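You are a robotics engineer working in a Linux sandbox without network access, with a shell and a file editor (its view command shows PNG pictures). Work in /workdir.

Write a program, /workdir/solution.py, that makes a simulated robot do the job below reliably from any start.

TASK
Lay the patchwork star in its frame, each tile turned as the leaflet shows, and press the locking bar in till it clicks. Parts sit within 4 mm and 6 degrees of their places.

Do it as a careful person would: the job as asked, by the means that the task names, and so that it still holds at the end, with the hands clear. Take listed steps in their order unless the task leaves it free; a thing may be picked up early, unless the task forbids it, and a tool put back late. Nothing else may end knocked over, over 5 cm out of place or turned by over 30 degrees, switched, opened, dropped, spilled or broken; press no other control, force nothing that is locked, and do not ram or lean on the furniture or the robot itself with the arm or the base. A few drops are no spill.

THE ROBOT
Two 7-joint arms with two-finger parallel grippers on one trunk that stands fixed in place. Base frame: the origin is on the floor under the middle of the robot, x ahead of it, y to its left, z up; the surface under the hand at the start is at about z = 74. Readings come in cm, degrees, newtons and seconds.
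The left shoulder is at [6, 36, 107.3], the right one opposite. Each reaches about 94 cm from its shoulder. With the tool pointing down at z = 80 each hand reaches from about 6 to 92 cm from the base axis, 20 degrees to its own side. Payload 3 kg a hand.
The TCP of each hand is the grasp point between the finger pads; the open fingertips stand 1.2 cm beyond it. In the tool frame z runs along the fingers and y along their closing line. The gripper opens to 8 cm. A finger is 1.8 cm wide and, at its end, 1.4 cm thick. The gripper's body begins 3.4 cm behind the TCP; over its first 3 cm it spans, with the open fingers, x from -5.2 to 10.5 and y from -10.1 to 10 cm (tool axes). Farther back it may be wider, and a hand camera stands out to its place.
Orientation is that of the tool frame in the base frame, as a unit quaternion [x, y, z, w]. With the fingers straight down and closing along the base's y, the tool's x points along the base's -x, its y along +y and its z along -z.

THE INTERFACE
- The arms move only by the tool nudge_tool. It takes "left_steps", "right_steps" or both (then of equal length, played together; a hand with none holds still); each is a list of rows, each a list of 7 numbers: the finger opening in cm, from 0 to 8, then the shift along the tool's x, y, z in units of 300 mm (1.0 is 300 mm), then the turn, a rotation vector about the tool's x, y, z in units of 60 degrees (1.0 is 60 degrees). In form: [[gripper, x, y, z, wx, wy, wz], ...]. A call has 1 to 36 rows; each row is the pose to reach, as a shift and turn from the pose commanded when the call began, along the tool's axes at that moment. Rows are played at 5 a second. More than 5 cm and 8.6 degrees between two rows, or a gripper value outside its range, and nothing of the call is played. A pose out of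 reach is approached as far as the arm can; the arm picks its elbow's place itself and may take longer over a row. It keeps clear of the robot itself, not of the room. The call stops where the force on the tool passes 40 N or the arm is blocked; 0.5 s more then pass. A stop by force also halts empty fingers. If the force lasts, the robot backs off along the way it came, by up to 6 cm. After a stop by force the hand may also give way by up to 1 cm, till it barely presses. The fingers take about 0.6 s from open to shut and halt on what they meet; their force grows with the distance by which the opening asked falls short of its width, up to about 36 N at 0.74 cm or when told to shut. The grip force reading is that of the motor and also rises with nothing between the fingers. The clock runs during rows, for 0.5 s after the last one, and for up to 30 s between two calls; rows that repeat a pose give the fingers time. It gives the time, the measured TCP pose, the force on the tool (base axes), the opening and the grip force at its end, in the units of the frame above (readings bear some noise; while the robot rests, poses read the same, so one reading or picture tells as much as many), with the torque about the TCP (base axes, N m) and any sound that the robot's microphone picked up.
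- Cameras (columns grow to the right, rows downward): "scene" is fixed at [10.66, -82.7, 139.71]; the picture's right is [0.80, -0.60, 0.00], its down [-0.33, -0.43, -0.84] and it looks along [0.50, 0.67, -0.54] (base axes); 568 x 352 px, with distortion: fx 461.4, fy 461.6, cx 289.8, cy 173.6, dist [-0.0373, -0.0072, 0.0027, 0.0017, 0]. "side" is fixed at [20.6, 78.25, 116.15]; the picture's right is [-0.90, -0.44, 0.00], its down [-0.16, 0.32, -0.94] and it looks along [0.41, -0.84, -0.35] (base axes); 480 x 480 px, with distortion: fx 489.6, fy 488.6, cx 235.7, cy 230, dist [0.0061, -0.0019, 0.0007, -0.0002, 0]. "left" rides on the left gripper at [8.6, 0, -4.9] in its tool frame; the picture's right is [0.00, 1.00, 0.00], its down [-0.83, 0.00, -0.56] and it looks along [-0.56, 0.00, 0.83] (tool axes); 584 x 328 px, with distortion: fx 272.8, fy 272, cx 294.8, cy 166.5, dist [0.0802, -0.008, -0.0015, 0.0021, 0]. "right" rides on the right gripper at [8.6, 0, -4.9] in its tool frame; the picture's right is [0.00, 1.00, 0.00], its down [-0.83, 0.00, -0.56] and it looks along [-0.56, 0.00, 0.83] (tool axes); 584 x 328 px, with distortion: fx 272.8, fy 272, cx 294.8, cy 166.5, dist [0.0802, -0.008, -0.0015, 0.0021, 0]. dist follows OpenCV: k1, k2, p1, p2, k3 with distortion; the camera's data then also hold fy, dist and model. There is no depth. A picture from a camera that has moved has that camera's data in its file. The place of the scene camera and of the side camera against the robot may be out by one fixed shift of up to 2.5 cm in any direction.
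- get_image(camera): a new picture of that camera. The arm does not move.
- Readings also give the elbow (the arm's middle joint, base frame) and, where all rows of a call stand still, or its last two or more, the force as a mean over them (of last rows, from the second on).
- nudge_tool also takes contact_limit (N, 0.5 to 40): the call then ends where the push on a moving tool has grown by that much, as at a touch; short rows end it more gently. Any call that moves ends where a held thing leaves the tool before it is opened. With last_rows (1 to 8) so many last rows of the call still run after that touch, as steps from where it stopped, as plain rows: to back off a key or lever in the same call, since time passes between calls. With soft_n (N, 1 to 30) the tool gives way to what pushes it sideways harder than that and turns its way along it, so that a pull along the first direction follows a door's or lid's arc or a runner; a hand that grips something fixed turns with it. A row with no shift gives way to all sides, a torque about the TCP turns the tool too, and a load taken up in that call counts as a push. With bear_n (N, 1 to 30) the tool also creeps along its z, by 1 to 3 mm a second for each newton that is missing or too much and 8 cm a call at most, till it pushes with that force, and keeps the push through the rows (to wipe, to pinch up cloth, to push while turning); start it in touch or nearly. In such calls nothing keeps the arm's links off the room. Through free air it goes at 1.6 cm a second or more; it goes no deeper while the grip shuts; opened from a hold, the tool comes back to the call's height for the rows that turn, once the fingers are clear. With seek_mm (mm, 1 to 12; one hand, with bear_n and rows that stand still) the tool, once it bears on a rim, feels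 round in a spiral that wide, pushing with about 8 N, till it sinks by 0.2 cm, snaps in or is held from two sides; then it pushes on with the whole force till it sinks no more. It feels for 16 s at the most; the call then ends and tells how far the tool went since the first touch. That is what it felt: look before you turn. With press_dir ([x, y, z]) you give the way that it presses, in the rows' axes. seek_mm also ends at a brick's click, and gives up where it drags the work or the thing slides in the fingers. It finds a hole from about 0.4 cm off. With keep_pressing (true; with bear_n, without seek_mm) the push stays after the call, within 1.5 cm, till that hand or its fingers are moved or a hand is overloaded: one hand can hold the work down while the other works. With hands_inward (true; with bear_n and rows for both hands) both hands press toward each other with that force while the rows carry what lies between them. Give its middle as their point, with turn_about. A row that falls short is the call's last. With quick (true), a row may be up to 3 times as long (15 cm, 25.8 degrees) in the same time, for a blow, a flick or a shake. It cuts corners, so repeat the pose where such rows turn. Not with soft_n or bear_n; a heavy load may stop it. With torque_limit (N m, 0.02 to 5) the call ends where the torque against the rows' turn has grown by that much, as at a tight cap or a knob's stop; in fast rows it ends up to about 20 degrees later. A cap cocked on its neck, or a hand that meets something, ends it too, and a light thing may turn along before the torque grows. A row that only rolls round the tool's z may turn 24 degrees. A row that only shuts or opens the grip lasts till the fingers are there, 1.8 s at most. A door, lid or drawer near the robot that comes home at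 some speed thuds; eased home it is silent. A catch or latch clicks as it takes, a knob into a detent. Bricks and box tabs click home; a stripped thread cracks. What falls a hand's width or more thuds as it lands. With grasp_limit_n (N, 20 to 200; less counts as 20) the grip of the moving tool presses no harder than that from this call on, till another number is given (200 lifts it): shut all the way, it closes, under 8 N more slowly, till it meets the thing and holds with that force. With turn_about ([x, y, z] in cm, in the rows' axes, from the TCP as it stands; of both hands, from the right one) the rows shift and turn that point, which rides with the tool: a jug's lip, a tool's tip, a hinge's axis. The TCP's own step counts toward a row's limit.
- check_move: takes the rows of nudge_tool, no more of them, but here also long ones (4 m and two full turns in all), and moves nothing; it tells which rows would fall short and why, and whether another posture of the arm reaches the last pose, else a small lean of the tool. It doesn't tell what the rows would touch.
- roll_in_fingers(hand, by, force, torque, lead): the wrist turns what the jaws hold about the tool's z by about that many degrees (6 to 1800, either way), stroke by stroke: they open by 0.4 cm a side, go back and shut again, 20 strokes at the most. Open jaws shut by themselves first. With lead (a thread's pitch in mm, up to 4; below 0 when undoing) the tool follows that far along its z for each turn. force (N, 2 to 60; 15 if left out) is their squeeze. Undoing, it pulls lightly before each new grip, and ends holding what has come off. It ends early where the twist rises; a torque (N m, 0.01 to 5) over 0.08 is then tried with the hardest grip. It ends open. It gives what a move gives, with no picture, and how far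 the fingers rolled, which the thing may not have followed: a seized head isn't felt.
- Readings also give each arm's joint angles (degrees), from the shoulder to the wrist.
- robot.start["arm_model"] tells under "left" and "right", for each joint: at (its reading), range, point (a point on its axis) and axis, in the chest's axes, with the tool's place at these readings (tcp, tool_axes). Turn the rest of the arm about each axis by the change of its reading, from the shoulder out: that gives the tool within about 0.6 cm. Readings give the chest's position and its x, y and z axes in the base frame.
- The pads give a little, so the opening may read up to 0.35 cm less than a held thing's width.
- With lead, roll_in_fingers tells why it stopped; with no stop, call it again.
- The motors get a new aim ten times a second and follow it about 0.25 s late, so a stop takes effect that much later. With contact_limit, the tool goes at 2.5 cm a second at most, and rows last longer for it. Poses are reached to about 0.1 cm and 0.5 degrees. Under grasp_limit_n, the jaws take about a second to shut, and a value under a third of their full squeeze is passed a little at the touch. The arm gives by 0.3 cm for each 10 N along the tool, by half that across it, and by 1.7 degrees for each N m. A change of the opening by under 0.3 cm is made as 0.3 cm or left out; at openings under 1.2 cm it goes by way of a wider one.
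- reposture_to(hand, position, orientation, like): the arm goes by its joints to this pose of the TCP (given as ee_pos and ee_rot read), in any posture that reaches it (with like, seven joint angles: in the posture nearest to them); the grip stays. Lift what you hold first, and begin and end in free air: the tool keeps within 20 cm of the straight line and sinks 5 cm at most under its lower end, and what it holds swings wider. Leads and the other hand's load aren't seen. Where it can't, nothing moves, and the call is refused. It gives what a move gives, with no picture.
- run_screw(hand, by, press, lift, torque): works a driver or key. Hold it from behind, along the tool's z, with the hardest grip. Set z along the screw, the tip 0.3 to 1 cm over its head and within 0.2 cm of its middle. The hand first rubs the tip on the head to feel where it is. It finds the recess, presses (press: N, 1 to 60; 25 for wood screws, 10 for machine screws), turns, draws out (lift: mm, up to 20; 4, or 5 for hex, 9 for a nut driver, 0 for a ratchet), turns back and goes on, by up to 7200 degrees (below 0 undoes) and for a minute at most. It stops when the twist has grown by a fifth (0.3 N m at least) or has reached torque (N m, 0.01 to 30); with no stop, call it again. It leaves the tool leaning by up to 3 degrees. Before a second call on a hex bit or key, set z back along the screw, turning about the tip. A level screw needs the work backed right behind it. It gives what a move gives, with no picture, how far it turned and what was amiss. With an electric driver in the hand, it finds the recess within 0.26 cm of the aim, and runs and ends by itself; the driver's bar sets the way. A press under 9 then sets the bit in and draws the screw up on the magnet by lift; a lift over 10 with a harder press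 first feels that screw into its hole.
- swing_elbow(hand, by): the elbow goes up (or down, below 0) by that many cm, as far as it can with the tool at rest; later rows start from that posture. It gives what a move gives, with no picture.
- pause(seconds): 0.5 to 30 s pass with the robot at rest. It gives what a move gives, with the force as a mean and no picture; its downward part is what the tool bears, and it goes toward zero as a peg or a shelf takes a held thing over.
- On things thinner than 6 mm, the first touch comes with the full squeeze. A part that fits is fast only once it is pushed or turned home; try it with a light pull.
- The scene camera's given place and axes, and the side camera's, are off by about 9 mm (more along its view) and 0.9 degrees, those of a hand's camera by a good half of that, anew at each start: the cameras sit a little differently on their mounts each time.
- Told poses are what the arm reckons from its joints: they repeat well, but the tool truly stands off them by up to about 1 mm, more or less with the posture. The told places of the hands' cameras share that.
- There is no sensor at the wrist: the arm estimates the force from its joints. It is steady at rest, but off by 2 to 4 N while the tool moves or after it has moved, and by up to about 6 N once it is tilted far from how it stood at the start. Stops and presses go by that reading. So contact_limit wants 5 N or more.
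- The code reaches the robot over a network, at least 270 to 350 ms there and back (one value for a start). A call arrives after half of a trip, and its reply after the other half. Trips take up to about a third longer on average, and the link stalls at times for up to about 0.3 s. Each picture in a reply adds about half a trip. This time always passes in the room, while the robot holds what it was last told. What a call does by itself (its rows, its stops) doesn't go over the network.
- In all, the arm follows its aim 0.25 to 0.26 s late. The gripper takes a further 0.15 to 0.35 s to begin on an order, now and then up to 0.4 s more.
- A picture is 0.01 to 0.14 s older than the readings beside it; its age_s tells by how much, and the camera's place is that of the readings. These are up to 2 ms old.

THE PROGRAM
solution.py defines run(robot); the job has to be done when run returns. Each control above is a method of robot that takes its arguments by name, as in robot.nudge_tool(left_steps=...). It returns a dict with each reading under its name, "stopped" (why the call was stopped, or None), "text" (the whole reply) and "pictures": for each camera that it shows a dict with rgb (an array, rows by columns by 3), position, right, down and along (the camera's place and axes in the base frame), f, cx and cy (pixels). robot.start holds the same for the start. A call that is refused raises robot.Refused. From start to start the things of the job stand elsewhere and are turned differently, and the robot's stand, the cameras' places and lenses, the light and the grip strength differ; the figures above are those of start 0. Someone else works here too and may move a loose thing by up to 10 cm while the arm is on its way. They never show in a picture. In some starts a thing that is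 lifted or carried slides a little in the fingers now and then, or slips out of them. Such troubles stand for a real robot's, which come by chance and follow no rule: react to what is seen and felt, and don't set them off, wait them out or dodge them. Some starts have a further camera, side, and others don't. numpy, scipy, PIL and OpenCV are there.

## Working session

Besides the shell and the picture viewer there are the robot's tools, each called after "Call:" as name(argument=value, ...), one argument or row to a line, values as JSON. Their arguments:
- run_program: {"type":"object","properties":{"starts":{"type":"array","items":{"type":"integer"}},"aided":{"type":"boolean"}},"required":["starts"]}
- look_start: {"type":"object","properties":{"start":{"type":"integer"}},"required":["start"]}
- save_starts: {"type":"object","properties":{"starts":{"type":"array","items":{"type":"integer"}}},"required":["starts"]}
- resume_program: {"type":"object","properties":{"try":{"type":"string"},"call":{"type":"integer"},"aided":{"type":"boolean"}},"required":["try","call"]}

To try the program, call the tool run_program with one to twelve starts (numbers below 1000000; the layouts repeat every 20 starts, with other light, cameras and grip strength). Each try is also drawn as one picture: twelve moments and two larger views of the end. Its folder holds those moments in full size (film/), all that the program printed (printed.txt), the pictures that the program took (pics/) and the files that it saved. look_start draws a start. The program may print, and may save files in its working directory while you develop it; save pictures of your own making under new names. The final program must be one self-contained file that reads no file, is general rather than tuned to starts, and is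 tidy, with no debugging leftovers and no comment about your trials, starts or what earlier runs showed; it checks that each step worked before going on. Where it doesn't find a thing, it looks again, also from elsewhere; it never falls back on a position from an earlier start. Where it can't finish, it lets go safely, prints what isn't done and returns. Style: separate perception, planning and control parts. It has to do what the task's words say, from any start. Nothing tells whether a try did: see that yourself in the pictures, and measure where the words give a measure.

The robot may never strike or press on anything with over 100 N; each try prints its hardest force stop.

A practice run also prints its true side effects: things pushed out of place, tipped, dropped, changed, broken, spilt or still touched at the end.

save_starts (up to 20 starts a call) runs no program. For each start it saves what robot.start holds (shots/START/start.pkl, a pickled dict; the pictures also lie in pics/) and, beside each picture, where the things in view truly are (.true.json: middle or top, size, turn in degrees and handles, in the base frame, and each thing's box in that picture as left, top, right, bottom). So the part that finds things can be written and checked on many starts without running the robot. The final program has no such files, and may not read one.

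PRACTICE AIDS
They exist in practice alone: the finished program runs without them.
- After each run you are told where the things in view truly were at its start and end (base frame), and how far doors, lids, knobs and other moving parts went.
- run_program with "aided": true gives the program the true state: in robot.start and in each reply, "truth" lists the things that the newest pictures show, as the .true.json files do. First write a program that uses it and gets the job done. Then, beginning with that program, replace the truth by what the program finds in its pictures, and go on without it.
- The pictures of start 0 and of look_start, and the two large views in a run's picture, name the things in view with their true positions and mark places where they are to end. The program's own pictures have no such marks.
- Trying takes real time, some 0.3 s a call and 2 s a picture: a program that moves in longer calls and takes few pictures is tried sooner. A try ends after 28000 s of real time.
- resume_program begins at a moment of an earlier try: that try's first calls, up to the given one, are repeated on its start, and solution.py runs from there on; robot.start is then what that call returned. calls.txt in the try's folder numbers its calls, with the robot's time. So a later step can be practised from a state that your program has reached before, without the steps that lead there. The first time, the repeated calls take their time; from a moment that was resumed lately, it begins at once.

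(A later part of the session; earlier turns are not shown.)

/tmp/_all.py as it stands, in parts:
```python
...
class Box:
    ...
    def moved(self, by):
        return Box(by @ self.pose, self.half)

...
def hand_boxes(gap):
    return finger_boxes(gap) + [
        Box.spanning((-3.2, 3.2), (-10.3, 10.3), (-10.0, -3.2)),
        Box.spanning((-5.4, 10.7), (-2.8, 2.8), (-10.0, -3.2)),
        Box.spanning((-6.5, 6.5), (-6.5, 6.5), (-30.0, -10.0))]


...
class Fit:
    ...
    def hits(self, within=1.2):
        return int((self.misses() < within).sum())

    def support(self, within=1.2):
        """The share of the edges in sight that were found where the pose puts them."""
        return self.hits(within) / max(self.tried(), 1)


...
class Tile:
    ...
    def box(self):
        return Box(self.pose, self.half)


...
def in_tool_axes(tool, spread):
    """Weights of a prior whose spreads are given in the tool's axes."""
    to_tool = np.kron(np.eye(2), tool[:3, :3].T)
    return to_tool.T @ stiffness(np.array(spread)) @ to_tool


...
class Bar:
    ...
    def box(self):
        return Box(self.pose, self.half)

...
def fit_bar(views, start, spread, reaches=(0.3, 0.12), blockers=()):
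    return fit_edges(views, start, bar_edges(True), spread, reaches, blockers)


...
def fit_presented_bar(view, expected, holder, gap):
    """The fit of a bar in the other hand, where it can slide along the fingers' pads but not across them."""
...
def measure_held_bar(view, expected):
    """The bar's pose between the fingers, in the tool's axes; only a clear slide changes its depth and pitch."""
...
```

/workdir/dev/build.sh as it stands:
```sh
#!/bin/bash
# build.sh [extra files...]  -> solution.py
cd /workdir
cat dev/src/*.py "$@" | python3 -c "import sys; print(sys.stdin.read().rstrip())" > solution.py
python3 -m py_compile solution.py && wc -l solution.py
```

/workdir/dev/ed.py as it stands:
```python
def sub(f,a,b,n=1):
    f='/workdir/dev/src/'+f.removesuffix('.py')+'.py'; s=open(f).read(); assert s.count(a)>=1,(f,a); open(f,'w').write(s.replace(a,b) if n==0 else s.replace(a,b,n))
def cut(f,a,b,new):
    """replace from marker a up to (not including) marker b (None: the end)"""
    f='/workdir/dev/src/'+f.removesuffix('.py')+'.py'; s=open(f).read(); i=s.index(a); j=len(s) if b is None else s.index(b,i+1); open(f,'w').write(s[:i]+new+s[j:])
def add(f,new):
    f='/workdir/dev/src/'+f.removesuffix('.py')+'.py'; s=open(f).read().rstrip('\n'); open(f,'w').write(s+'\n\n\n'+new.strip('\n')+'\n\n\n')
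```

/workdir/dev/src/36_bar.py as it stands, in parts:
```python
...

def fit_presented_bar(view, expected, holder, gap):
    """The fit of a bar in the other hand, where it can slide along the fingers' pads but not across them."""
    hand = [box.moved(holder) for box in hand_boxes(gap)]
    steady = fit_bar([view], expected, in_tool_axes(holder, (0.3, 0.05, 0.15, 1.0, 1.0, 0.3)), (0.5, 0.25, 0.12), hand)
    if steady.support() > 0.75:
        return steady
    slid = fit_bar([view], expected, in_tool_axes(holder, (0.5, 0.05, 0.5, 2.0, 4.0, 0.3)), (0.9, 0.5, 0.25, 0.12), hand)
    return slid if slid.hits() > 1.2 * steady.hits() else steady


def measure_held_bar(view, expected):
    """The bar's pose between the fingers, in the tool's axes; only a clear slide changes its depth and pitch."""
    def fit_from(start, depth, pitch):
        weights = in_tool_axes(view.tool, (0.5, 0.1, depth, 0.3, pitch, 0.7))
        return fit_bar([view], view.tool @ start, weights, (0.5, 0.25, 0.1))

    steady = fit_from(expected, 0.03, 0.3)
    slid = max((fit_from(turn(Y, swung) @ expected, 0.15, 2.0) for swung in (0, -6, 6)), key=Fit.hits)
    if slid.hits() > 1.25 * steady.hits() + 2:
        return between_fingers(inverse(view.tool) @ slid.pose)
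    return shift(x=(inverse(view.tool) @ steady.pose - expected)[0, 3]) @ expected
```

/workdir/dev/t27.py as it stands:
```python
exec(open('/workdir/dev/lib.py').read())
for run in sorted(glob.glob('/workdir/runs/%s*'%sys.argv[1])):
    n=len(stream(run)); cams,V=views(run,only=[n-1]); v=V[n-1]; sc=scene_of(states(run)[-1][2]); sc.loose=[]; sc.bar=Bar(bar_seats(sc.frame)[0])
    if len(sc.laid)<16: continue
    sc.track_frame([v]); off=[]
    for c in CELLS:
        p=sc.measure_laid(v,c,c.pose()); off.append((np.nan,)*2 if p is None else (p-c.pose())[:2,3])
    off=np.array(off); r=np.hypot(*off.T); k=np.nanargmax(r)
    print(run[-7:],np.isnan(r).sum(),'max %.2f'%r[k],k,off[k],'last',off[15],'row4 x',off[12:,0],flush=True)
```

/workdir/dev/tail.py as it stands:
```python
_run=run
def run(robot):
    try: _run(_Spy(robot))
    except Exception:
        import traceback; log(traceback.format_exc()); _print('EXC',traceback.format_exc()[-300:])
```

```bash
cd /workdir; python3 - <<'E'
exec(open('/workdir/dev/ed.py').read())
cut('36_bar','def fit_presented_bar(','def measure_held_bar(','''def fit_presented_bar(view, expected, holder, gap):
    """The fit of a bar in the other hand, where it can slide along the fingers' pads but not across them."""
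    def fit_within(spread, reaches):
        hand = [box.moved(holder) for box in hand_boxes(gap)]
        return fit_bar([view], expected, in_tool_axes(holder, spread), reaches, hand)

    steady = fit_within((0.3, 0.05, 0.15, 1.0, 1.0, 0.3), (0.5, 0.25, 0.12))
    if steady.support() > 0.75:
        return steady
    slid = fit_within((0.5, 0.05, 0.5, 2.0, 4.0, 0.3), (0.9, 0.5, 0.25, 0.12))
    return slid if slid.hits() > 1.2 * steady.hits() else steady


''')
E
grep -H "^PRINT" runs/019*/log.txt runs/02[0-3]_*/log.txt | sed 's/.*: \(the [a-z]* [a-z]* [^:]*\)$/\1/; s/.*bar: /bar: /; s/.*PRINT //' | sort | uniq -c | sort -rn; grep -c "thud" runs/02[23]*/log.txt | grep -v ":0"
```

```text
     37 the tile was not where it had been seen
     32 The star is laid and the bar has clicked home.
     18 the tile slipped out of the fingers
     12 the plain tile of row 4, place 4: seen from near, the grip had no room
      5 the star tile of row 4, place 3: seen from near, the grip had no room
      5 the pinwheel tile of row 3, place 3: seen from near, the grip had no room
      4 the star tile of row 1, place 2: seen from near, the grip had no room
      3 the plain tile of row 1, place 1: the fingers didn't get hold of the tile
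      2 the plain tile of row 1, place 1: seen from near, the grip had no room
      1 the tile was not seen in its cell
      1 the star tile of row 4, place 2 is not in its place; the star tile of row 4, place 3 is not in its place; the plain tile of row 4, place 4 is not in its place; the locking bar has not clicked home.
      1 the plain tile of row 1, place 1: no way was found to get hold of it
      1 the plain tile of row 1, place 1 is not in its place; the star tile of row 1, place 2 is not in its place; the star tile of row 1, place 3 is not in its place; the plain tile of row 1, place 4 is not in its place; the star tile of row 2, place 1 is not in its place; the pinwheel tile of row 2, place 2 is not in its place; the pinwheel tile of row 2, place 3 is not in its place; the star tile of row 2, place 4 is not in its place; the star tile of row 3, place 1 is not in its place; the pinwheel tile of row 3, place 2 is not in its place; the pinwheel tile of row 3, place 3 is not in its place; the star tile of row 3, place 4 is not in its place; the plain tile of row 4, place 1 is not in its place; the star tile of row 4, place 2 is not in its place; the star tile of row 4, place 3 is not in its place; the plain tile of row 4, place 4 is not in its place; the locking bar has not clicked home.
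      1 bar: the pegs didn't find their holes
      1 bar: the hands didn't meet
      1 bar: it was not under the hand
      1 bar: it slipped out of the fingers
      1 bar: it had to be drawn into the open first
      1 True
      1 False
```

```bash
cd /workdir; grep -c "no room" runs/019*/log.txt runs/02[0-3]_*/log.txt | grep -v ":0"; for r in $(grep -l "no room" runs/02[23]_*/log.txt); do echo $r; grep -B7 "no room" $r | grep "^approach\|^update\|no room" | cut -c1-200 | head -24; done
```

```text
runs/019_start27/log.txt:1
runs/019_start28/log.txt:9
runs/020_start39/log.txt:4
runs/021_start39/log.txt:1
runs/022_start32/log.txt:1
runs/022_start36/log.txt:1
runs/022_start37/log.txt:1
runs/022_start48/log.txt:1
runs/022_start59/log.txt:1
runs/023_start35/log.txt:1
runs/023_start63/log.txt:2
runs/023_start64/log.txt:1
runs/023_start67/log.txt:3
runs/023_start68/log.txt:1
runs/022_start32/log.txt
approach -> right plain (70.77 -19.45 77.88 y-1.5 t22.2) cost 10.4 open 5.7 grip [0.   0.   0.75]
update_tiles -> pla(70.93 -19.97 77.17 y0.5 t43.7) sta(67.14 -25.78 75.99 y175.7 t3.4) sta(79.09 -16.50 77.04 y-34.5 t23.3) pla(75.40 -7.52 76.67 y-7.2 t15.2) pin(59.67 -25.07 76.09 y33.8 t0.8)
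PRINT the plain tile of row 1, place 1: seen from near, the grip had no room
runs/022_start36/log.txt
approach -> left pinwheel (85.70 42.05 76.79 y-109.5 t5.3) cost 0.6 open 5.7 grip [0.   0.   0.86]
update_tiles -> pin(86.46 42.20 75.80 y-111.3 t0.0)
PRINT the pinwheel tile of row 3, place 3: seen from near, the grip had no room
runs/022_start37/log.txt
approach -> left star (79.85 32.33 75.46 y158.8 t14.9) cost 0.9 open 5.7 grip [0.   0.   0.86]
update_tiles -> sta(79.96 32.32 75.46 y158.8 t14.5)
PRINT the star tile of row 4, place 3: seen from near, the grip had no room
runs/022_start48/log.txt
approach -> right plain (77.62 -32.72 75.88 y69.1 t21.0) cost 2.3 open 5.1 grip [0.   0.   0.95]
update_tiles -> pla(79.29 -22.13 76.06 y75.0 t41.1) pla(77.68 -32.82 75.84 y70.0 t20.3)
PRINT the plain tile of row 4, place 4: seen from near, the grip had no room
runs/022_start59/log.txt
approach -> left star (79.19 31.23 75.45 y-99.4 t14.1) cost 12.5 open 5.7 grip [0.   0.   1.05]
update_tiles -> sta(79.29 31.22 75.47 y-98.4 t14.9)
PRINT the star tile of row 4, place 3: seen from near, the grip had no room
runs/023_start35/log.txt
approach -> left pinwheel (78.78 20.00 75.55 y173.0 t15.9) cost 13.4 open 5.7 grip [0.  0.  1.7]
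update_tiles -> pin(78.79 19.96 75.53 y173.0 t16.4)
PRINT the pinwheel tile of row 3, place 3: seen from near, the grip had no room
runs/023_start63/log.txt
approach -> left star (64.30 -4.84 76.61 y90.7 t0.0) cost 11.7 open 5.7 grip [0.  0.  1.4]
update_tiles -> sta(64.13 -5.02 76.57 y90.5 t0.0) pin(60.63 -13.43 75.86 y-91.7 t0.0)
PRINT the pinwheel tile of row 3, place 3: seen from near, the grip had no room
approach -> left star (76.06 27.30 75.86 y174.0 t0.0) cost 0.0 open 5.7 grip [0.   0.   0.75]
update_tiles -> sta(75.75 27.15 75.82 y170.8 t0.0)
PRINT the star tile of row 4, place 3: seen from near, the grip had no room
runs/023_start64/log.txt
approach -> left plain (55.30 -26.03 75.87 y60.8 t0.0) cost 0.0 open 5.7 grip [0.   0.   0.75]
update_tiles -> pla(55.14 -26.19 75.83 y61.1 t0.0)
PRINT the plain tile of row 4, place 4: seen from near, the grip had no room
runs/023_start67/log.txt
approach -> left plain (54.07 6.39 74.89 y46.8 t0.0) cost 2.7 open 5.1 grip [0.   0.   1.02]
update_tiles -> pla(54.15 6.33 74.87 y46.8 t0.0)
PRINT the plain tile of row 1, place 1: seen from near, the grip had no room
approach -> right pinwheel (87.51 -36.12 75.86 y70.6 t22.6) cost 14.5 open 6.2 grip [-0.12  0.38  0.97]
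update_tiles -> pin(87.67 -36.08 75.85 y71.1 t22.4)
PRINT the pinwheel tile of row 3, place 3: seen from near, the grip had no room
approach -> left star (81.85 22.93 75.87 y34.7 t0.0) cost 1.0 open 5.7 grip [0.   0.   0.95]
update_tiles -> sta(81.70 22.99 75.88 y40.1 t0.0)
PRINT the star tile of row 4, place 3: seen from near, the grip had no room
runs/023_start68/log.txt
approach -> right plain (77.82 -32.92 75.79 y69.6 t20.3) cost 2.2 open 5.1 grip [0.   0.   0.95]
update_tiles -> pla(77.84 -32.95 75.75 y70.2 t20.3)
PRINT the plain tile of row 4, place 4: seen from near, the grip had no room
```

```bash
cd /workdir; dev/build.sh dev/debug.py dev/tail.py
```

```text
2775 solution.py
```

Call:
run_program(
  starts=[69,70,71,72,73,74,75,76,77,78,79,80],
)

```text
start 69: the program ran to its end; ended at 1087 s after 595 calls; force stops 0; side effects: none; picture: runs/024_start69/film.png
truly, at the start (base frame, cm): plain tile middle [50.6, -14.9, 75.5], turned 171.0 degrees; star point tile middle [66.7, 13.8, 75.9], turned -28.0 degrees; star point tile middle [65.7, -34.7, 75.9], turned 18.0 degrees; plain tile middle [58.4, 19.0, 75.9], turned 148.0 degrees; star point tile middle [69.1, 32.7, 75.9], turned -112.0 degrees; pinwheel tile middle [58.4, -40.9, 75.9], turned -57.0 degrees; pinwheel tile middle [78.7, 33.8, 75.9], turned 180.0 degrees; star point tile middle [75.9, -25.9, 75.9], turned -4.0 degrees; star point tile middle [84.8, 22.7, 75.4], turned -7.0 degrees; pinwheel tile middle [76.2, 15.3, 75.9], turned 126.0 degrees; pinwheel tile middle [65.9, -43.1, 75.9], turned -78.0 degrees; star point tile middle [67.2, -25.9, 75.9], turned 175.0 degrees; plain tile middle [82.8, -34.5, 75.8], turned -119.0 degrees; star point tile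 middle [65.5, 6.5, 75.9], turned -9.0 degrees; star point tile middle [75.2, -32.5, 75.9], turned 82.0 degrees; plain tile middle [56.1, -26.2, 75.9], turned 83.0 degrees
truly, at the end (base frame, cm): plain tile middle [73.9, -2.2, 76.7], turned 90.0 degrees; star point tile middle [69.5, -2.2, 76.7], turned -90.0 degrees; star point tile middle [69.5, -15.5, 76.7], turned 0.0 degrees; plain tile middle [60.7, -2.2, 76.7], turned -180.0 degrees; star point tile middle [60.7, -6.6, 76.7], turned 0.0 degrees; pinwheel tile middle [69.6, -6.6, 76.7], turned 90.0 degrees; pinwheel tile middle [69.6, -11.0, 76.7], turned 0.0 degrees; star point tile middle [65.1, -15.6, 76.7], turned 90.0 degrees; star point tile middle [60.8, -11.0, 76.7], turned -90.0 degrees; pinwheel tile middle [65.2, -6.6, 76.7], turned -179.0 degrees; pinwheel tile middle [65.2, -11.0, 76.7], turned -90.0 degrees; star point tile middle [74.0, -6.7, 76.7], turned 90.0 degrees; plain tile middle [60.7, -15.6, 76.7], turned -90.0 degrees; star point tile middle [74.0, -11.1, 76.7], turned -180.0 degrees; star point tile middle [65.1, -2.2, 76.7], turned -180.0 degrees; plain tile middle [73.9, -15.6, 76.7], turned 90.0 degrees
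the plain tile of row 1, place 1: the tile was not where it had been seen
the plain tile of row 1, place 1: the tile was not where it had been seen
the star tile of row 1, place 2: the tile was not where it had been seen
The star is laid and the bar has clicked home.

start 70: the program ran to its end; ended at 1100 s after 607 calls; force stops 0; side effects: none; picture: runs/024_start70/film.png
truly, at the start (base frame, cm): plain tile middle [44.8, -12.8, 74.9], turned 7.0 degrees; star point tile middle [77.9, 24.8, 75.8], turned -125.0 degrees; star point tile middle [77.1, -35.5, 75.9], turned -65.0 degrees; plain tile middle [51.6, 14.3, 75.9], turned 155.0 degrees; star point tile middle [68.9, 13.4, 75.9], turned 108.0 degrees; pinwheel tile middle [45.1, 0.9, 75.5], turned -123.0 degrees; pinwheel tile middle [64.2, 32.8, 75.9], turned 127.0 degrees; star point tile middle [70.9, -20.9, 75.9], turned -4.0 degrees; star point tile middle [70.6, 21.2, 75.9], turned -4.0 degrees; pinwheel tile middle [72.1, 39.3, 75.8], turned 156.0 degrees; pinwheel tile middle [62.1, -37.0, 75.9], turned -176.0 degrees; star point tile middle [59.5, -25.7, 75.9], turned -20.0 degrees; plain tile middle [70.3, -38.4, 75.9], turned -96.0 degrees; star point tile middle [60.3, 14.3, 75.9], turned -10.0 degrees; star point tile middle [77.9, -44.2, 75.7], turned 179.0 degrees; plain tile middle [45.0, -6.3, 75.4], turned -100.0 degrees
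truly, at the end (base frame, cm): plain tile middle [69.1, 2.8, 76.7], turned 90.0 degrees; star point tile middle [55.8, -6.1, 76.7], turned -90.0 degrees; star point tile middle [64.7, -10.5, 76.7], turned 0.0 degrees; plain tile middle [69.1, -10.5, 76.7], turned -180.0 degrees; star point tile middle [69.1, -6.0, 76.7], turned 180.0 degrees; pinwheel tile middle [64.7, -1.7, 76.7], turned 90.0 degrees; pinwheel tile middle [60.2, -1.6, 76.7], turned -180.0 degrees; star point tile middle [60.3, -10.6, 76.7], turned 90.0 degrees; star point tile middle [60.2, 2.8, 76.7], turned -180.0 degrees; pinwheel tile middle [60.3, -6.0, 76.7], turned -90.0 degrees; pinwheel tile middle [64.7, -6.1, 76.7], turned 0.0 degrees; star point tile middle [64.6, 2.7, 76.7], turned -90.0 degrees; plain tile middle [55.9, -10.6, 76.7], turned -90.0 degrees; star point tile middle [69.1, -1.6, 76.7], turned 90.0 degrees; star point tile middle [55.8, -1.7, 76.7], turned 0.0 degrees; plain tile middle [55.8, 2.7, 76.7], turned -180.0 degrees
the plain tile of row 1, place 4: the tile slipped out of the fingers
The star is laid and the bar has clicked home.

start 71: the program ran to its end; ended at 1086 s after 594 calls; force stops 0; side effects: none; picture: runs/024_start71/film.png
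truly, at the start (base frame, cm): plain tile middle [63.8, 30.6, 75.9], turned -73.0 degrees; star point tile middle [84.9, 41.8, 75.9], turned 81.0 degrees; star point tile middle [84.7, -32.3, 75.9], turned -121.0 degrees; plain tile middle [55.1, 20.2, 75.5], turned -40.0 degrees; star point tile middle [70.8, 22.4, 75.9], turned 78.0 degrees; pinwheel tile middle [55.1, -16.6, 75.4], turned 78.0 degrees; pinwheel tile middle [77.7, 34.4, 75.9], turned 71.0 degrees; star point tile middle [82.5, -17.8, 75.9], turned -92.0 degrees; star point tile middle [81.7, 22.7, 75.9], turned -84.0 degrees; pinwheel tile middle [89.0, 34.8, 75.5], turned 67.0 degrees; pinwheel tile middle [76.0, -32.8, 75.9], turned -32.0 degrees; star point tile middle [72.2, -15.9, 75.9], turned 175.0 degrees; plain tile middle [84.8, -24.6, 75.9], turned 111.0 degrees; star point tile middle [72.1, 41.0, 75.9], turned 95.0 degrees; star point tile middle [72.4, -23.9, 75.9], turned 3.0 degrees; plain tile middle [60.5, -34.4, 75.9], turned 66.0 degrees
truly, at the end (base frame, cm): plain tile middle [78.5, 7.8, 76.7], turned 0.0 degrees; star point tile middle [65.1, 3.5, 76.7], turned 0.0 degrees; star point tile middle [69.7, 7.9, 76.7], turned 180.0 degrees; plain tile middle [65.2, 7.9, 76.7], turned 90.0 degrees; star point tile middle [78.4, 3.4, 76.7], turned 89.0 degrees; pinwheel tile middle [74.0, -1.2, 76.7], turned 0.0 degrees; pinwheel tile middle [69.5, 3.5, 76.7], turned 180.0 degrees; star point tile middle [74.0, -5.6, 76.7], turned 0.0 degrees; star point tile middle [65.1, -0.9, 76.7], turned -90.0 degrees; pinwheel tile middle [69.5, -0.9, 76.7], turned -90.0 degrees; pinwheel tile middle [74.0, 3.3, 76.7], turned 89.0 degrees; star point tile middle [78.4, -1.1, 76.7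], turned 180.0 degrees; plain tile middle [65.2, -5.5, 76.7], turned 180.0 degrees; star point tile middle [69.6, -5.3, 76.7], turned 90.0 degrees; star point tile middle [74.1, 7.7, 76.7], turned -90.0 degrees; plain tile middle [78.4, -5.6, 76.7], turned 89.0 degrees
the pinwheel tile of row 3, place 2: the tile was not where it had been seen
the locking bar: it had to be drawn into the open first
The star is laid and the bar has clicked home.

start 72: the program ran to its end; ended at 1053 s after 589 calls; force stops 0; side effects: none; picture: runs/024_start72/film.png
truly, at the start (base frame, cm): plain tile middle [52.7, -15.2, 75.9], turned 0.0 degrees; star point tile middle [73.5, 7.1, 75.9], turned -87.0 degrees; star point tile middle [78.7, -43.9, 75.9], turned 151.0 degrees; plain tile middle [50.8, -4.9, 75.5], turned 10.0 degrees; star point tile middle [67.0, 16.1, 75.9], turned 3.0 degrees; pinwheel tile middle [59.8, -25.0, 75.9], turned 34.0 degrees; pinwheel tile middle [68.8, 30.4, 75.9], turned 147.0 degrees; star point tile middle [77.9, -25.3, 75.9], turned -36.0 degrees; star point tile middle [83.8, 18.6, 75.6], turned 142.0 degrees; pinwheel tile middle [74.4, 16.9, 75.9], turned -116.0 degrees; pinwheel tile middle [67.1, -42.0, 75.9], turned -176.0 degrees; star point tile middle [67.2, -25.9, 75.9], turned 175.0 degrees; plain tile middle [75.9, -33.8, 75.9], turned -178.0 degrees; star point tile middle [84.5, 26.3, 75.5], turned -46.0 degrees; star point tile middle [67.4, -33.9, 75.9], turned 3.0 degrees; plain tile middle [58.0, -40.8, 75.9], turned 160.0 degrees
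truly, at the end (base frame, cm): plain tile middle [74.0, -2.1, 76.7], turned -90.0 degrees; star point tile middle [65.0, -2.2, 76.7], turned -180.0 degrees; star point tile middle [69.5, -15.6, 76.7], turned 0.0 degrees; plain tile middle [73.9, -15.5, 76.7], turned 90.0 degrees; star point tile middle [73.9, -6.6, 76.7], turned 90.0 degrees; pinwheel tile middle [69.5, -6.7, 76.7], turned 90.0 degrees; pinwheel tile middle [65.1, -11.0, 76.7], turned -90.0 degrees; star point tile middle [65.1, -15.4, 76.7], turned 90.0 degrees; star point tile middle [60.7, -11.2, 76.7], turned -90.0 degrees; pinwheel tile middle [65.1, -6.6, 76.7], turned -180.0 degrees; pinwheel tile middle [69.5, -11.1, 76.7], turned 0.0 degrees; star point tile middle [69.5, -2.2, 76.7], turned -90.0 degrees; plain tile middle [60.6, -2.2, 76.7], turned -90.0 degrees; star point tile middle [60.6, -6.6, 76.7], turned 0.0 degrees; star point tile middle [73.9, -11.1, 76.7], turned 180.0 degrees; plain tile middle [60.6, -15.7, 76.7], turned -180.0 degrees
The star is laid and the bar has clicked home.

start 73: the program ran to its end; ended at 1004 s after 575 calls; force stops 0; side effects: none; picture: runs/024_start73/film.png
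truly, at the start (base frame, cm): plain tile middle [57.0, 31.9, 75.9], turned -166.0 degrees; star point tile middle [64.5, 13.4, 75.9], turned -65.0 degrees; star point tile middle [75.7, -36.7, 75.9], turned -94.0 degrees; plain tile middle [49.7, 13.8, 75.4], turned 129.0 degrees; star point tile middle [67.0, 21.1, 75.9], turned 3.0 degrees; pinwheel tile middle [60.3, -31.8, 75.9], turned -47.0 degrees; pinwheel tile middle [83.6, 35.5, 75.6], turned -111.0 degrees; star point tile middle [75.9, -20.9, 75.9], turned -4.0 degrees; star point tile middle [77.6, 23.1, 75.9], turned 9.0 degrees; pinwheel tile middle [75.6, 13.1, 75.9], turned -176.0 degrees; pinwheel tile middle [66.0, -47.8, 75.7], turned -162.0 degrees; star point tile middle [68.4, -19.0, 75.9], turned -95.0 degrees; plain tile middle [81.9, -29.5, 75.9], turned 152.0 degrees; star point tile middle [67.0, 30.2, 75.9], turned -36.0 degrees; star point tile middle [69.3, -27.2, 75.9], turned 39.0 degrees; plain tile middle [49.5, -18.5, 74.9], turned -173.0 degrees
truly, at the end (base frame, cm): plain tile middle [60.7, -10.4, 76.7], turned 90.0 degrees; star point tile middle [74.0, -5.9, 76.7], turned -180.0 degrees; star point tile middle [60.6, -6.0, 76.7], turned -90.0 degrees; plain tile middle [73.9, -10.4, 76.7], turned -180.0 degrees; star point tile middle [74.0, -1.5, 76.7], turned 90.0 degrees; pinwheel tile middle [69.5, -6.1, 76.7], turned 0.0 degrees; pinwheel tile middle [65.1, -6.0, 76.7], turned -90.0 degrees; star point tile middle [65.1, -10.5, 76.7], turned 90.0 degrees; star point tile middle [69.6, 2.8, 76.7], turned -90.0 degrees; pinwheel tile middle [69.6, -1.6, 76.7], turned 90.0 degrees; pinwheel tile middle [65.1, -1.6, 76.7], turned -180.0 degrees; star point tile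 middle [69.5, -10.6, 76.7], turned 0.0 degrees; plain tile middle [60.6, 2.8, 76.7], turned -180.0 degrees; star point tile middle [60.7, -1.6, 76.7], turned 0.0 degrees; star point tile middle [65.0, 2.8, 76.7], turned -180.0 degrees; plain tile middle [74.0, 2.9, 76.7], turned 90.0 degrees
The star is laid and the bar has clicked home.

start 74: the program ran to its end; ended at 3160 s after 1871 calls; force stops 0; side effects: none; picture: runs/024_start74/film.png
truly, at the start (base frame, cm): plain tile middle [45.8, 23.9, 75.5], turned -175.0 degrees; star point tile middle [57.9, 29.0, 75.9], turned -15.0 degrees; star point tile middle [78.4, -37.4, 75.6], turned 172.0 degrees; plain tile middle [46.4, -1.5, 75.6], turned 108.0 degrees; star point tile middle [66.3, 17.6, 75.9], turned 171.0 degrees; pinwheel tile middle [50.5, -28.3, 75.9], turned 156.0 degrees; pinwheel tile middle [66.7, 37.1, 75.9], turned 12.0 degrees; star point tile middle [72.7, -18.7, 75.9], turned -23.0 degrees; star point tile middle [74.7, 20.7, 75.9], turned 9.0 degrees; pinwheel tile middle [59.2, 37.0, 75.9], turned -16.0 degrees; pinwheel tile middle [69.1, -27.2, 75.9], turned 92.0 degrees; star point tile middle [61.4, -20.1, 75.9], turned -167.0 degrees; plain tile middle [69.2, -37.0, 75.9], turned 128.0 degrees; star point tile middle [74.2, 29.1, 75.9], turned -107.0 degrees; star point tile middle [75.5, -29.2, 75.9], turned 3.0 degrees; plain tile middle [51.8, -19.7, 75.9], turned 55.0 degrees
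truly, at the end (base frame, cm): plain tile middle [55.7, 2.8, 76.7], turned 90.0 degrees; star point tile middle [64.6, 2.8, 76.7], turned -90.0 degrees; star point tile middle [71.7, -29.2, 75.9], turned 172.0 degrees; plain tile middle [69.1, 2.8, 76.7], turned 0.0 degrees; star point tile middle [69.1, -6.0, 76.7], turned -180.0 degrees; pinwheel tile middle [64.5, -1.6, 76.7], turned 90.0 degrees; pinwheel tile middle [60.2, -6.0, 76.7], turned -91.0 degrees; star point tile middle [70.2, -18.9, 75.9], turned -24.0 degrees; star point tile middle [60.1, -10.4, 76.7], turned 90.0 degrees; pinwheel tile middle [60.0, -1.6, 76.7], turned 179.0 degrees; pinwheel tile middle [64.6, -6.0, 76.7], turned 0.0 degrees; star point tile middle [69.1, -1.6, 76.7], turned 90.0 degrees; plain tile middle [69.2, -37.0, 75.9], turned 128.0 degrees; star point tile middle [64.5, -10.5, 76.7], turned 0.0 degrees; star point tile middle [60.1, 2.8, 76.7], turned -180.0 degrees; plain tile middle [69.1, -10.4, 76.7], turned -90.0 degrees
the pinwheel tile of row 2, place 2: the tile was not where it had been seen
the star tile of row 2, place 4: the tile slipped out of the fingers
the star tile of row 2, place 4: the tile slipped out of the fingers
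the star tile of row 3, place 1: something kept the tile out of its cell
Not done: the star tile of row 4, place 2 is not in its place; the star tile of row 4, place 3 is not in its place; the plain tile of row 4, place 4 is not in its place; the locking bar has not clicked home.

start 75: the program ran to its end; ended at 1138 s after 614 calls; force stops 0; side effects: none; picture: runs/024_start75/film.png
truly, at the start (base frame, cm): plain tile middle [45.0, -13.5, 75.5], turned 127.0 degrees; star point tile middle [72.7, 11.3, 75.9], turned -92.0 degrees; star point tile middle [78.3, -44.3, 75.6], turned 82.0 degrees; plain tile middle [56.3, 18.7, 75.9], turned -132.0 degrees; star point tile middle [71.3, 18.0, 75.9], turned -78.0 degrees; pinwheel tile middle [47.6, -25.0, 75.9], turned 4.0 degrees; pinwheel tile middle [78.7, 19.9, 75.5], turned 172.0 degrees; star point tile middle [72.7, -29.2, 75.9], turned -18.0 degrees; star point tile middle [66.0, 31.5, 75.9], turned 40.0 degrees; pinwheel tile middle [63.7, 14.9, 75.9], turned -81.0 degrees; pinwheel tile middle [59.9, -40.9, 75.9], turned 85.0 degrees; star point tile middle [62.2, -25.9, 75.9], turned 175.0 degrees; plain tile middle [75.2, -51.4, 75.9], turned 93.0 degrees; star point tile middle [77.1, 28.3, 75.9], turned -115.0 degrees; star point tile middle [62.4, -33.9, 75.9], turned 3.0 degrees; plain tile middle [46.8, -34.0, 75.8], turned 37.0 degrees
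truly, at the end (base frame, cm): plain tile middle [68.8, -1.8, 76.7], turned 0.0 degrees; star point tile middle [68.7, -10.6, 76.7], turned 180.0 degrees; star point tile middle [55.4, -10.6, 76.7], turned -90.0 degrees; plain tile middle [68.7, -15.0, 76.7], turned -90.0 degrees; star point tile middle [64.3, -1.8, 76.7], turned -90.0 degrees; pinwheel tile middle [64.3, -6.2, 76.7], turned 90.0 degrees; pinwheel tile middle [59.8, -10.6, 76.7], turned -90.0 degrees; star point tile middle [59.8, -15.0, 76.7], turned 90.0 degrees; star point tile middle [64.3, -15.0, 76.7], turned 0.0 degrees; pinwheel tile middle [64.2, -10.6, 76.7], turned 0.0 degrees; pinwheel tile middle [59.8, -6.2, 76.7], turned 180.0 degrees; star point tile middle [59.9, -1.7, 76.7], turned 180.0 degrees; plain tile middle [55.5, -1.7, 76.7], turned 90.0 degrees; star point tile middle [68.8, -6.2, 76.7], turned 90.0 degrees; star point tile middle [55.4, -6.2, 76.7], turned 0.0 degrees; plain tile middle [55.4, -15.0, 76.7], turned 90.0 degrees
the star tile of row 4, place 2: the tile was not where it had been seen
the locking bar: it had to be drawn into the open first
The star is laid and the bar has clicked home.

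start 76: the program ran to its end; ended at 1128 s after 600 calls; force stops 0; side effects: none; picture: runs/024_start76/film.png
truly, at the start (base frame, cm): plain tile middle [56.3, -8.7, 75.6], turned -18.0 degrees; star point tile middle [73.4, 18.9, 75.9], turned 51.0 degrees; star point tile middle [75.6, -41.5, 75.9], turned -38.0 degrees; plain tile middle [56.0, 6.8, 75.6], turned 139.0 degrees; star point tile middle [81.2, 18.0, 75.9], turned -147.0 degrees; pinwheel tile middle [64.4, -34.4, 75.9], turned -164.0 degrees; pinwheel tile middle [77.0, 43.1, 75.9], turned -60.0 degrees; star point tile middle [80.9, -15.9, 75.9], turned -4.0 degrees; star point tile middle [80.6, 26.2, 75.9], turned -4.0 degrees; pinwheel tile middle [86.5, 42.2, 75.9], turned -111.0 degrees; pinwheel tile middle [72.1, -32.0, 75.9], turned -176.0 degrees; star point tile middle [72.2, -15.9, 75.9], turned 175.0 degrees; plain tile middle [79.2, -26.4, 75.9], turned -129.0 degrees; star point tile middle [77.6, 35.1, 75.9], turned 27.0 degrees; star point tile middle [72.4, -23.9, 75.9], turned 3.0 degrees; plain tile middle [58.7, 16.7, 75.9], turned -22.0 degrees
truly, at the end (base frame, cm): plain tile middle [79.0, 7.9, 76.7], turned -90.0 degrees; star point tile middle [79.0, 3.5, 76.7], turned 90.0 degrees; star point tile middle [74.5, -5.6, 76.7], turned 0.0 degrees; plain tile middle [79.0, -5.5, 76.7], turned 90.0 degrees; star point tile middle [70.1, -5.3, 76.7], turned 90.0 degrees; pinwheel tile middle [74.6, -1.1, 76.7], turned 0.0 degrees; pinwheel tile middle [74.6, 3.5, 76.7], turned 90.0 degrees; star point tile middle [65.7, -1.1, 76.7], turned -90.0 degrees; star point tile middle [65.6, 3.4, 76.7], turned 0.0 degrees; pinwheel tile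 middle [70.2, -0.9, 76.7], turned -90.0 degrees; pinwheel tile middle [70.1, 3.5, 76.7], turned -180.0 degrees; star point tile middle [79.0, -1.1, 76.7], turned -180.0 degrees; plain tile middle [65.7, -5.6, 76.7], turned -90.0 degrees; star point tile middle [70.1, 7.9, 76.7], turned -180.0 degrees; star point tile middle [74.6, 7.9, 76.7], turned -90.0 degrees; plain tile middle [65.7, 7.8, 76.7], turned -179.0 degrees
the pinwheel tile of row 2, place 2: the tile slipped out of the fingers
the pinwheel tile of row 3, place 3: seen from near, the grip had no room
the locking bar: it had to be drawn into the open first
The star is laid and the bar has clicked home.

start 77: the program ran to its end; ended at 1043 s after 596 calls; force stops 0; side effects: none; picture: runs/024_start77/film.png
truly, at the start (base frame, cm): plain tile middle [47.0, 10.4, 75.8], turned 159.0 degrees; star point tile middle [79.9, 32.3, 75.4], turned 159.0 degrees; star point tile middle [78.4, -39.3, 75.6], turned 90.0 degrees; plain tile middle [51.8, 18.4, 75.9], turned 23.0 degrees; star point tile middle [60.8, 35.7, 75.9], turned -123.0 degrees; pinwheel tile middle [52.3, -31.0, 75.9], turned 59.0 degrees; pinwheel tile middle [78.5, 22.8, 75.6], turned -142.0 degrees; star point tile middle [72.1, -22.1, 75.9], turned -26.0 degrees; star point tile middle [63.5, 13.2, 75.9], turned -7.0 degrees; pinwheel tile middle [60.1, 20.7, 75.9], turned -96.0 degrees; pinwheel tile middle [62.1, -37.0, 75.9], turned -176.0 degrees; star point tile middle [62.9, -18.8, 75.9], turned 57.0 degrees; plain tile middle [70.8, -39.3, 75.9], turned -171.0 degrees; star point tile middle [72.0, 37.6, 75.9], turned -108.0 degrees; star point tile middle [62.4, -28.9, 75.9], turned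 3.0 degrees; plain tile middle [51.2, -39.1, 75.9], turned 60.0 degrees
truly, at the end (base frame, cm): plain tile middle [68.9, -10.3, 76.7], turned -90.0 degrees; star point tile middle [55.6, -6.1, 76.7], turned -90.0 degrees; star point tile middle [55.6, -1.6, 76.7], turned 0.0 degrees; plain tile middle [68.9, 3.0, 76.7], turned -90.0 degrees; star point tile middle [64.5, 3.0, 76.7], turned -90.0 degrees; pinwheel tile middle [64.5, -5.9, 76.7], turned 0.0 degrees; pinwheel tile middle [60.0, -6.0, 76.7], turned -90.0 degrees; star point tile middle [60.1, -10.5, 76.7], turned 90.0 degrees; star point tile middle [68.9, -5.8, 76.7], turned -180.0 degrees; pinwheel tile middle [64.5, -1.4, 76.7], turned 90.0 degrees; pinwheel tile middle [60.1, -1.6, 76.7], turned 180.0 degrees; star point tile middle [68.9, -1.4, 76.7], turned 90.0 degrees; plain tile middle [55.6, 2.8, 76.7], turned -90.0 degrees; star point tile middle [64.5, -10.3, 76.7], turned 0.0 degrees; star point tile middle [60.0, 2.9, 76.7], turned -180.0 degrees; plain tile middle [55.7, -10.5, 76.7], turned 90.0 degrees
the pinwheel tile of row 3, place 3: seen from near, the grip had no room
the star tile of row 4, place 3: the tile slipped out of the fingers
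The star is laid and the bar has clicked home.

start 78: the program ran to its end; ended at 1051 s after 572 calls; force stops 0; side effects: none; picture: runs/024_start78/film.png
truly, at the start (base frame, cm): plain tile middle [54.6, 36.1, 75.9], turned 110.0 degrees; star point tile middle [74.4, 41.1, 75.9], turned 140.0 degrees; star point tile middle [71.4, -23.2, 75.9], turned -89.0 degrees; plain tile middle [46.4, 31.1, 75.7], turned -17.0 degrees; star point tile middle [66.8, 43.5, 75.9], turned 72.0 degrees; pinwheel tile middle [55.4, -24.4, 75.9], turned -124.0 degrees; pinwheel tile middle [58.6, 43.0, 75.9], turned -95.0 degrees; star point tile middle [70.9, -15.9, 75.9], turned -4.0 degrees; star point tile middle [58.2, 18.9, 75.9], turned 152.0 degrees; pinwheel tile middle [78.8, 32.8, 75.5], turned 22.0 degrees; pinwheel tile middle [78.3, -32.0, 75.6], turned -178.0 degrees; star point tile middle [62.2, -15.9, 75.9], turned 175.0 degrees; plain tile middle [65.1, -23.7, 75.9], turned 90.0 degrees; star point tile middle [66.5, 20.8, 75.9], turned 98.0 degrees; star point tile middle [61.1, -33.8, 75.9], turned 12.0 degrees; plain tile middle [46.0, -26.6, 75.6], turned 66.0 degrees
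truly, at the end (base frame, cm): plain tile middle [69.0, 7.8, 76.7], turned 0.0 degrees; star point tile middle [64.6, -5.4, 76.7], turned 0.0 degrees; star point tile middle [60.1, 7.8, 76.7], turned 180.0 degrees; plain tile middle [55.7, 7.8, 76.7], turned 90.0 degrees; star point tile middle [60.2, -5.4, 76.7], turned 90.0 degrees; pinwheel tile middle [64.7, 3.4, 76.7], turned 90.0 degrees; pinwheel tile middle [64.6, -1.0, 76.7], turned 0.0 degrees; star point tile middle [55.8, -1.1, 76.7], turned -90.0 degrees; star point tile middle [69.0, -1.0, 76.7], turned 180.0 degrees; pinwheel tile middle [60.2, -1.0, 76.7], turned -90.0 degrees; pinwheel tile middle [60.2, 3.4, 76.7], turned 180.0 degrees; star point tile middle [69.1, 3.4, 76.7], turned 90.0 degrees; plain tile middle [55.7, -5.6, 76.7], turned -180.0 degrees; star point tile middle [64.6, 7.8, 76.7], turned -90.0 degrees; star point tile middle [55.8, 3.3, 76.7], turned -1.0 degrees; plain tile middle [69.0, -5.4, 76.7], turned -180.0 degrees
The star is laid and the bar has clicked home.

start 79: the program ran to its end; ended at 1141 s after 640 calls; force stops 0; side effects: none; picture: runs/024_start79/film.png
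truly, at the start (base frame, cm): plain tile middle [43.9, 24.3, 74.9], turned 147.0 degrees; star point tile middle [60.5, 17.2, 75.9], turned 178.0 degrees; star point tile middle [76.4, -33.1, 75.9], turned -84.0 degrees; plain tile middle [52.8, 34.3, 75.9], turned -30.0 degrees; star point tile middle [62.0, 26.1, 75.9], turned 3.0 degrees; pinwheel tile middle [52.4, -38.4, 75.9], turned -113.0 degrees; pinwheel tile middle [69.9, 17.3, 75.9], turned -87.0 degrees; star point tile middle [70.9, -15.9, 75.9], turned -4.0 degrees; star point tile middle [79.3, 31.2, 75.4], turned -99.0 degrees; pinwheel tile middle [68.6, 23.3, 75.9], turned 84.0 degrees; pinwheel tile middle [62.1, -32.0, 75.9], turned -176.0 degrees; star point tile middle [62.2, -15.9, 75.9], turned 175.0 degrees; plain tile middle [70.9, -23.8, 75.9], turned -178.0 degrees; star point tile middle [71.2, 32.2, 75.9], turned -61.0 degrees; star point tile middle [60.1, -24.5, 75.9], turned 69.0 degrees; plain tile middle [49.9, -16.3, 75.9], turned 174.0 degrees
truly, at the end (base frame, cm): plain tile middle [69.0, -5.4, 76.7], turned -90.0 degrees; star point tile middle [69.0, 3.5, 76.7], turned 90.0 degrees; star point tile middle [55.8, 3.4, 76.7], turned 0.0 degrees; plain tile middle [55.7, -5.6, 76.7], turned -180.0 degrees; star point tile middle [64.7, 7.9, 76.7], turned -90.0 degrees; pinwheel tile middle [60.2, -1.1, 76.7], turned -90.0 degrees; pinwheel tile middle [60.2, 3.4, 76.7], turned -180.0 degrees; star point tile middle [60.2, -5.6, 76.7], turned 90.0 degrees; star point tile middle [55.7, -1.0, 76.7], turned -90.0 degrees; pinwheel tile middle [64.6, 3.5, 76.7], turned 90.0 degrees; pinwheel tile middle [64.6, -0.9, 76.7], turned 0.0 degrees; star point tile middle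 [69.0, -0.9, 76.7], turned -180.0 degrees; plain tile middle [55.7, 7.8, 76.7], turned -90.0 degrees; star point tile middle [64.6, -5.4, 76.7], turned 0.0 degrees; star point tile middle [60.1, 7.8, 76.7], turned -180.0 degrees; plain tile middle [69.1, 7.9, 76.7], turned -90.0 degrees
the pinwheel tile of row 2, place 3: something kept the tile out of its cell
the locking bar: it was not under the hand
the locking bar: it had to be drawn into the open first
The star is laid and the bar has clicked home.

start 80: the program ran to its end; ended at 959 s after 546 calls; force stops 0; side effects: none; picture: runs/024_start80/film.png
truly, at the start (base frame, cm): plain tile middle [49.3, 6.5, 74.9], turned 13.0 degrees; star point tile middle [68.9, 9.8, 75.9], turned 87.0 degrees; star point tile middle [78.3, -43.2, 75.9], turned -36.0 degrees; plain tile middle [53.6, 23.0, 75.9], turned 122.0 degrees; star point tile middle [84.4, 26.8, 75.4], turned 94.0 degrees; pinwheel tile middle [51.7, -7.7, 75.7], turned -95.0 degrees; pinwheel tile middle [69.6, 33.9, 75.9], turned 125.0 degrees; star point tile middle [75.9, -25.9, 75.9], turned -4.0 degrees; star point tile middle [80.9, 17.7, 75.9], turned -157.0 degrees; pinwheel tile middle [68.4, 26.7, 75.9], turned 84.0 degrees; pinwheel tile middle [66.1, -41.3, 75.9], turned -159.0 degrees; star point tile middle [67.2, -25.9, 75.9], turned 175.0 degrees; plain tile middle [78.1, -32.4, 75.9], turned 75.0 degrees; star point tile middle [73.0, 19.6, 75.9], turned 69.0 degrees; star point tile middle [67.4, -33.9, 75.9], turned 3.0 degrees; plain tile middle [59.3, -34.8, 75.9], turned -168.0 degrees
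truly, at the end (base frame, cm): plain tile middle [73.9, -2.0, 76.7], turned -90.0 degrees; star point tile middle [74.0, -6.4, 76.7], turned 90.0 degrees; star point tile middle [69.6, -15.3, 76.7], turned 0.0 degrees; plain tile middle [60.7, -2.1, 76.7], turned 0.0 degrees; star point tile middle [60.7, -6.5, 76.7], turned 0.0 degrees; pinwheel tile middle [69.6, -10.8, 76.7], turned 0.0 degrees; pinwheel tile middle [65.1, -6.4, 76.7], turned -180.0 degrees; star point tile middle [60.6, -10.9, 76.7], turned -90.0 degrees; star point tile middle [65.2, -15.3, 76.7], turned 90.0 degrees; pinwheel tile middle [65.2, -10.8, 76.7], turned -90.0 degrees; pinwheel tile middle [69.5, -6.4, 76.7], turned 90.0 degrees; star point tile middle [74.0, -10.8, 76.7], turned 180.0 degrees; plain tile middle [60.6, -15.3, 76.7], turned 1.0 degrees; star point tile middle [65.1, -2.0, 76.7], turned -180.0 degrees; star point tile middle [69.5, -2.0, 76.7], turned -90.0 degrees; plain tile middle [74.0, -15.2, 76.7], turned -90.0 degrees
The star is laid and the bar has clicked home.
```

```bash
cd /workdir; python3 dev/t27.py 024; grep -n "^PRINT\|^bring_tile\|^review" runs/024_start74/log.txt | cut -c1-140 | head -70
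```

```text
start69 0 max 0.26 14 [0.25 0.06] last [0.14 0.01] row4 x [0.16 0.12 0.25 0.14]
start70 0 max 0.30 10 [0.22 0.21] last [0.24 0.16] row4 x [0.2  0.26 0.25 0.24]
start71 0 max 0.26 11 [0.03 0.26] last [0.14 0.  ] row4 x [0.06 0.06 0.06 0.14]
start72 0 max 0.22 11 [0.03 0.22] last [ 0.01 -0.06] row4 x [-0.   -0.03  0.11  0.01]
start73 0 max 0.25 3 [-0.11  0.23] last [-0.    0.25] row4 x [ 0.01  0.15  0.03 -0.  ]
start75 0 max 0.25 7 [0.09 0.23] last [0.09 0.17] row4 x [0.11 0.09 0.13 0.09]
start76 0 max 0.23 11 [-0.05  0.22] last [ 0.06 -0.01] row4 x [0.11 0.03 0.14 0.06]
start77 0 max 0.25 7 [0.02 0.24] last [ 0.1 -0. ] row4 x [0.03 0.12 0.13 0.1 ]
start78 0 max 0.26 11 [0.02 0.26] last [0.13 0.05] row4 x [0.05 0.21 0.18 0.13]
start79 8 max 0.26 7 [0.05 0.26] last [nan nan] row4 x [nan nan nan nan]
start80 0 max 0.30 13 [0.25 0.17] last [0.07 0.22] row4 x [0.23 0.25 0.16 0.07]
45:bring_tile ======== the plain tile of row 1, place 1
75:bring_tile ======== the star tile of row 1, place 2
105:bring_tile ======== the star tile of row 1, place 3
135:bring_tile ======== the plain tile of row 1, place 4
165:bring_tile ======== the star tile of row 2, place 1
195:bring_tile ======== the pinwheel tile of row 2, place 2
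203:PRINT the pinwheel tile of row 2, place 2: the tile was not where it had been seen
208:review -> []
210:bring_tile ======== the pinwheel tile of row 2, place 2
240:bring_tile ======== the pinwheel tile of row 2, place 3
270:bring_tile ======== the star tile of row 2, place 4
287:PRINT the star tile of row 2, place 4: the tile slipped out of the fingers
292:review -> []
294:bring_tile ======== the star tile of row 2, place 4
311:PRINT the star tile of row 2, place 4: the tile slipped out of the fingers
316:review -> []
318:bring_tile ======== the star tile of row 2, place 4
348:bring_tile ======== the star tile of row 3, place 1
366:PRINT the star tile of row 3, place 1: something kept the tile out of its cell
398:review -> []
400:bring_tile ======== the star tile of row 3, place 1
430:bring_tile ======== the pinwheel tile of row 3, place 2
461:bring_tile ======== the pinwheel tile of row 3, place 3
491:bring_tile ======== the star tile of row 3, place 4
521:bring_tile ======== the plain tile of row 4, place 1
551:bring_tile ======== the star tile of row 4, place 2
573:review -> []
575:bring_tile ======== the star tile of row 4, place 2
596:review -> []
598:bring_tile ======== the star tile of row 4, place 2
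619:review -> []
621:bring_tile ======== the star tile of row 4, place 2
642:review -> []
644:bring_tile ======== the star tile of row 4, place 2
665:review -> []
667:bring_tile ======== the star tile of row 4, place 2
688:review -> []
690:bring_tile ======== the star tile of row 4, place 2
711:review -> []
713:bring_tile ======== the star tile of row 4, place 2
734:review -> []
736:bring_tile ======== the star tile of row 4, place 2
757:review -> []
759:bring_tile ======== the star tile of row 4, place 2
780:review -> []
782:bring_tile ======== the star tile of row 4, place 2
803:review -> []
805:bring_tile ======== the star tile of row 4, place 2
826:review -> []
828:bring_tile ======== the star tile of row 4, place 2
851:review -> []
853:bring_tile ======== the star tile of row 4, place 2
874:review -> []
876:bring_tile ======== the star tile of row 4, place 2
897:review -> []
899:bring_tile ======== the star tile of row 4, place 2
920:review -> []
922:bring_tile ======== the star tile of row 4, place 2
943:review -> []
945:bring_tile ======== the star tile of row 4, place 2
966:review -> []
968:bring_tile ======== the star tile of row 4, place 2
989:review -> []
991:bring_tile ======== the star tile of row 4, place 2
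1014:review -> []
1016:bring_tile ======== the star tile of row 4, place 2
1039:review -> []
1041:bring_tile ======== the star tile of row 4, place 2
1064:review -> []
1066:bring_tile ======== the star tile of row 4, place 2
```

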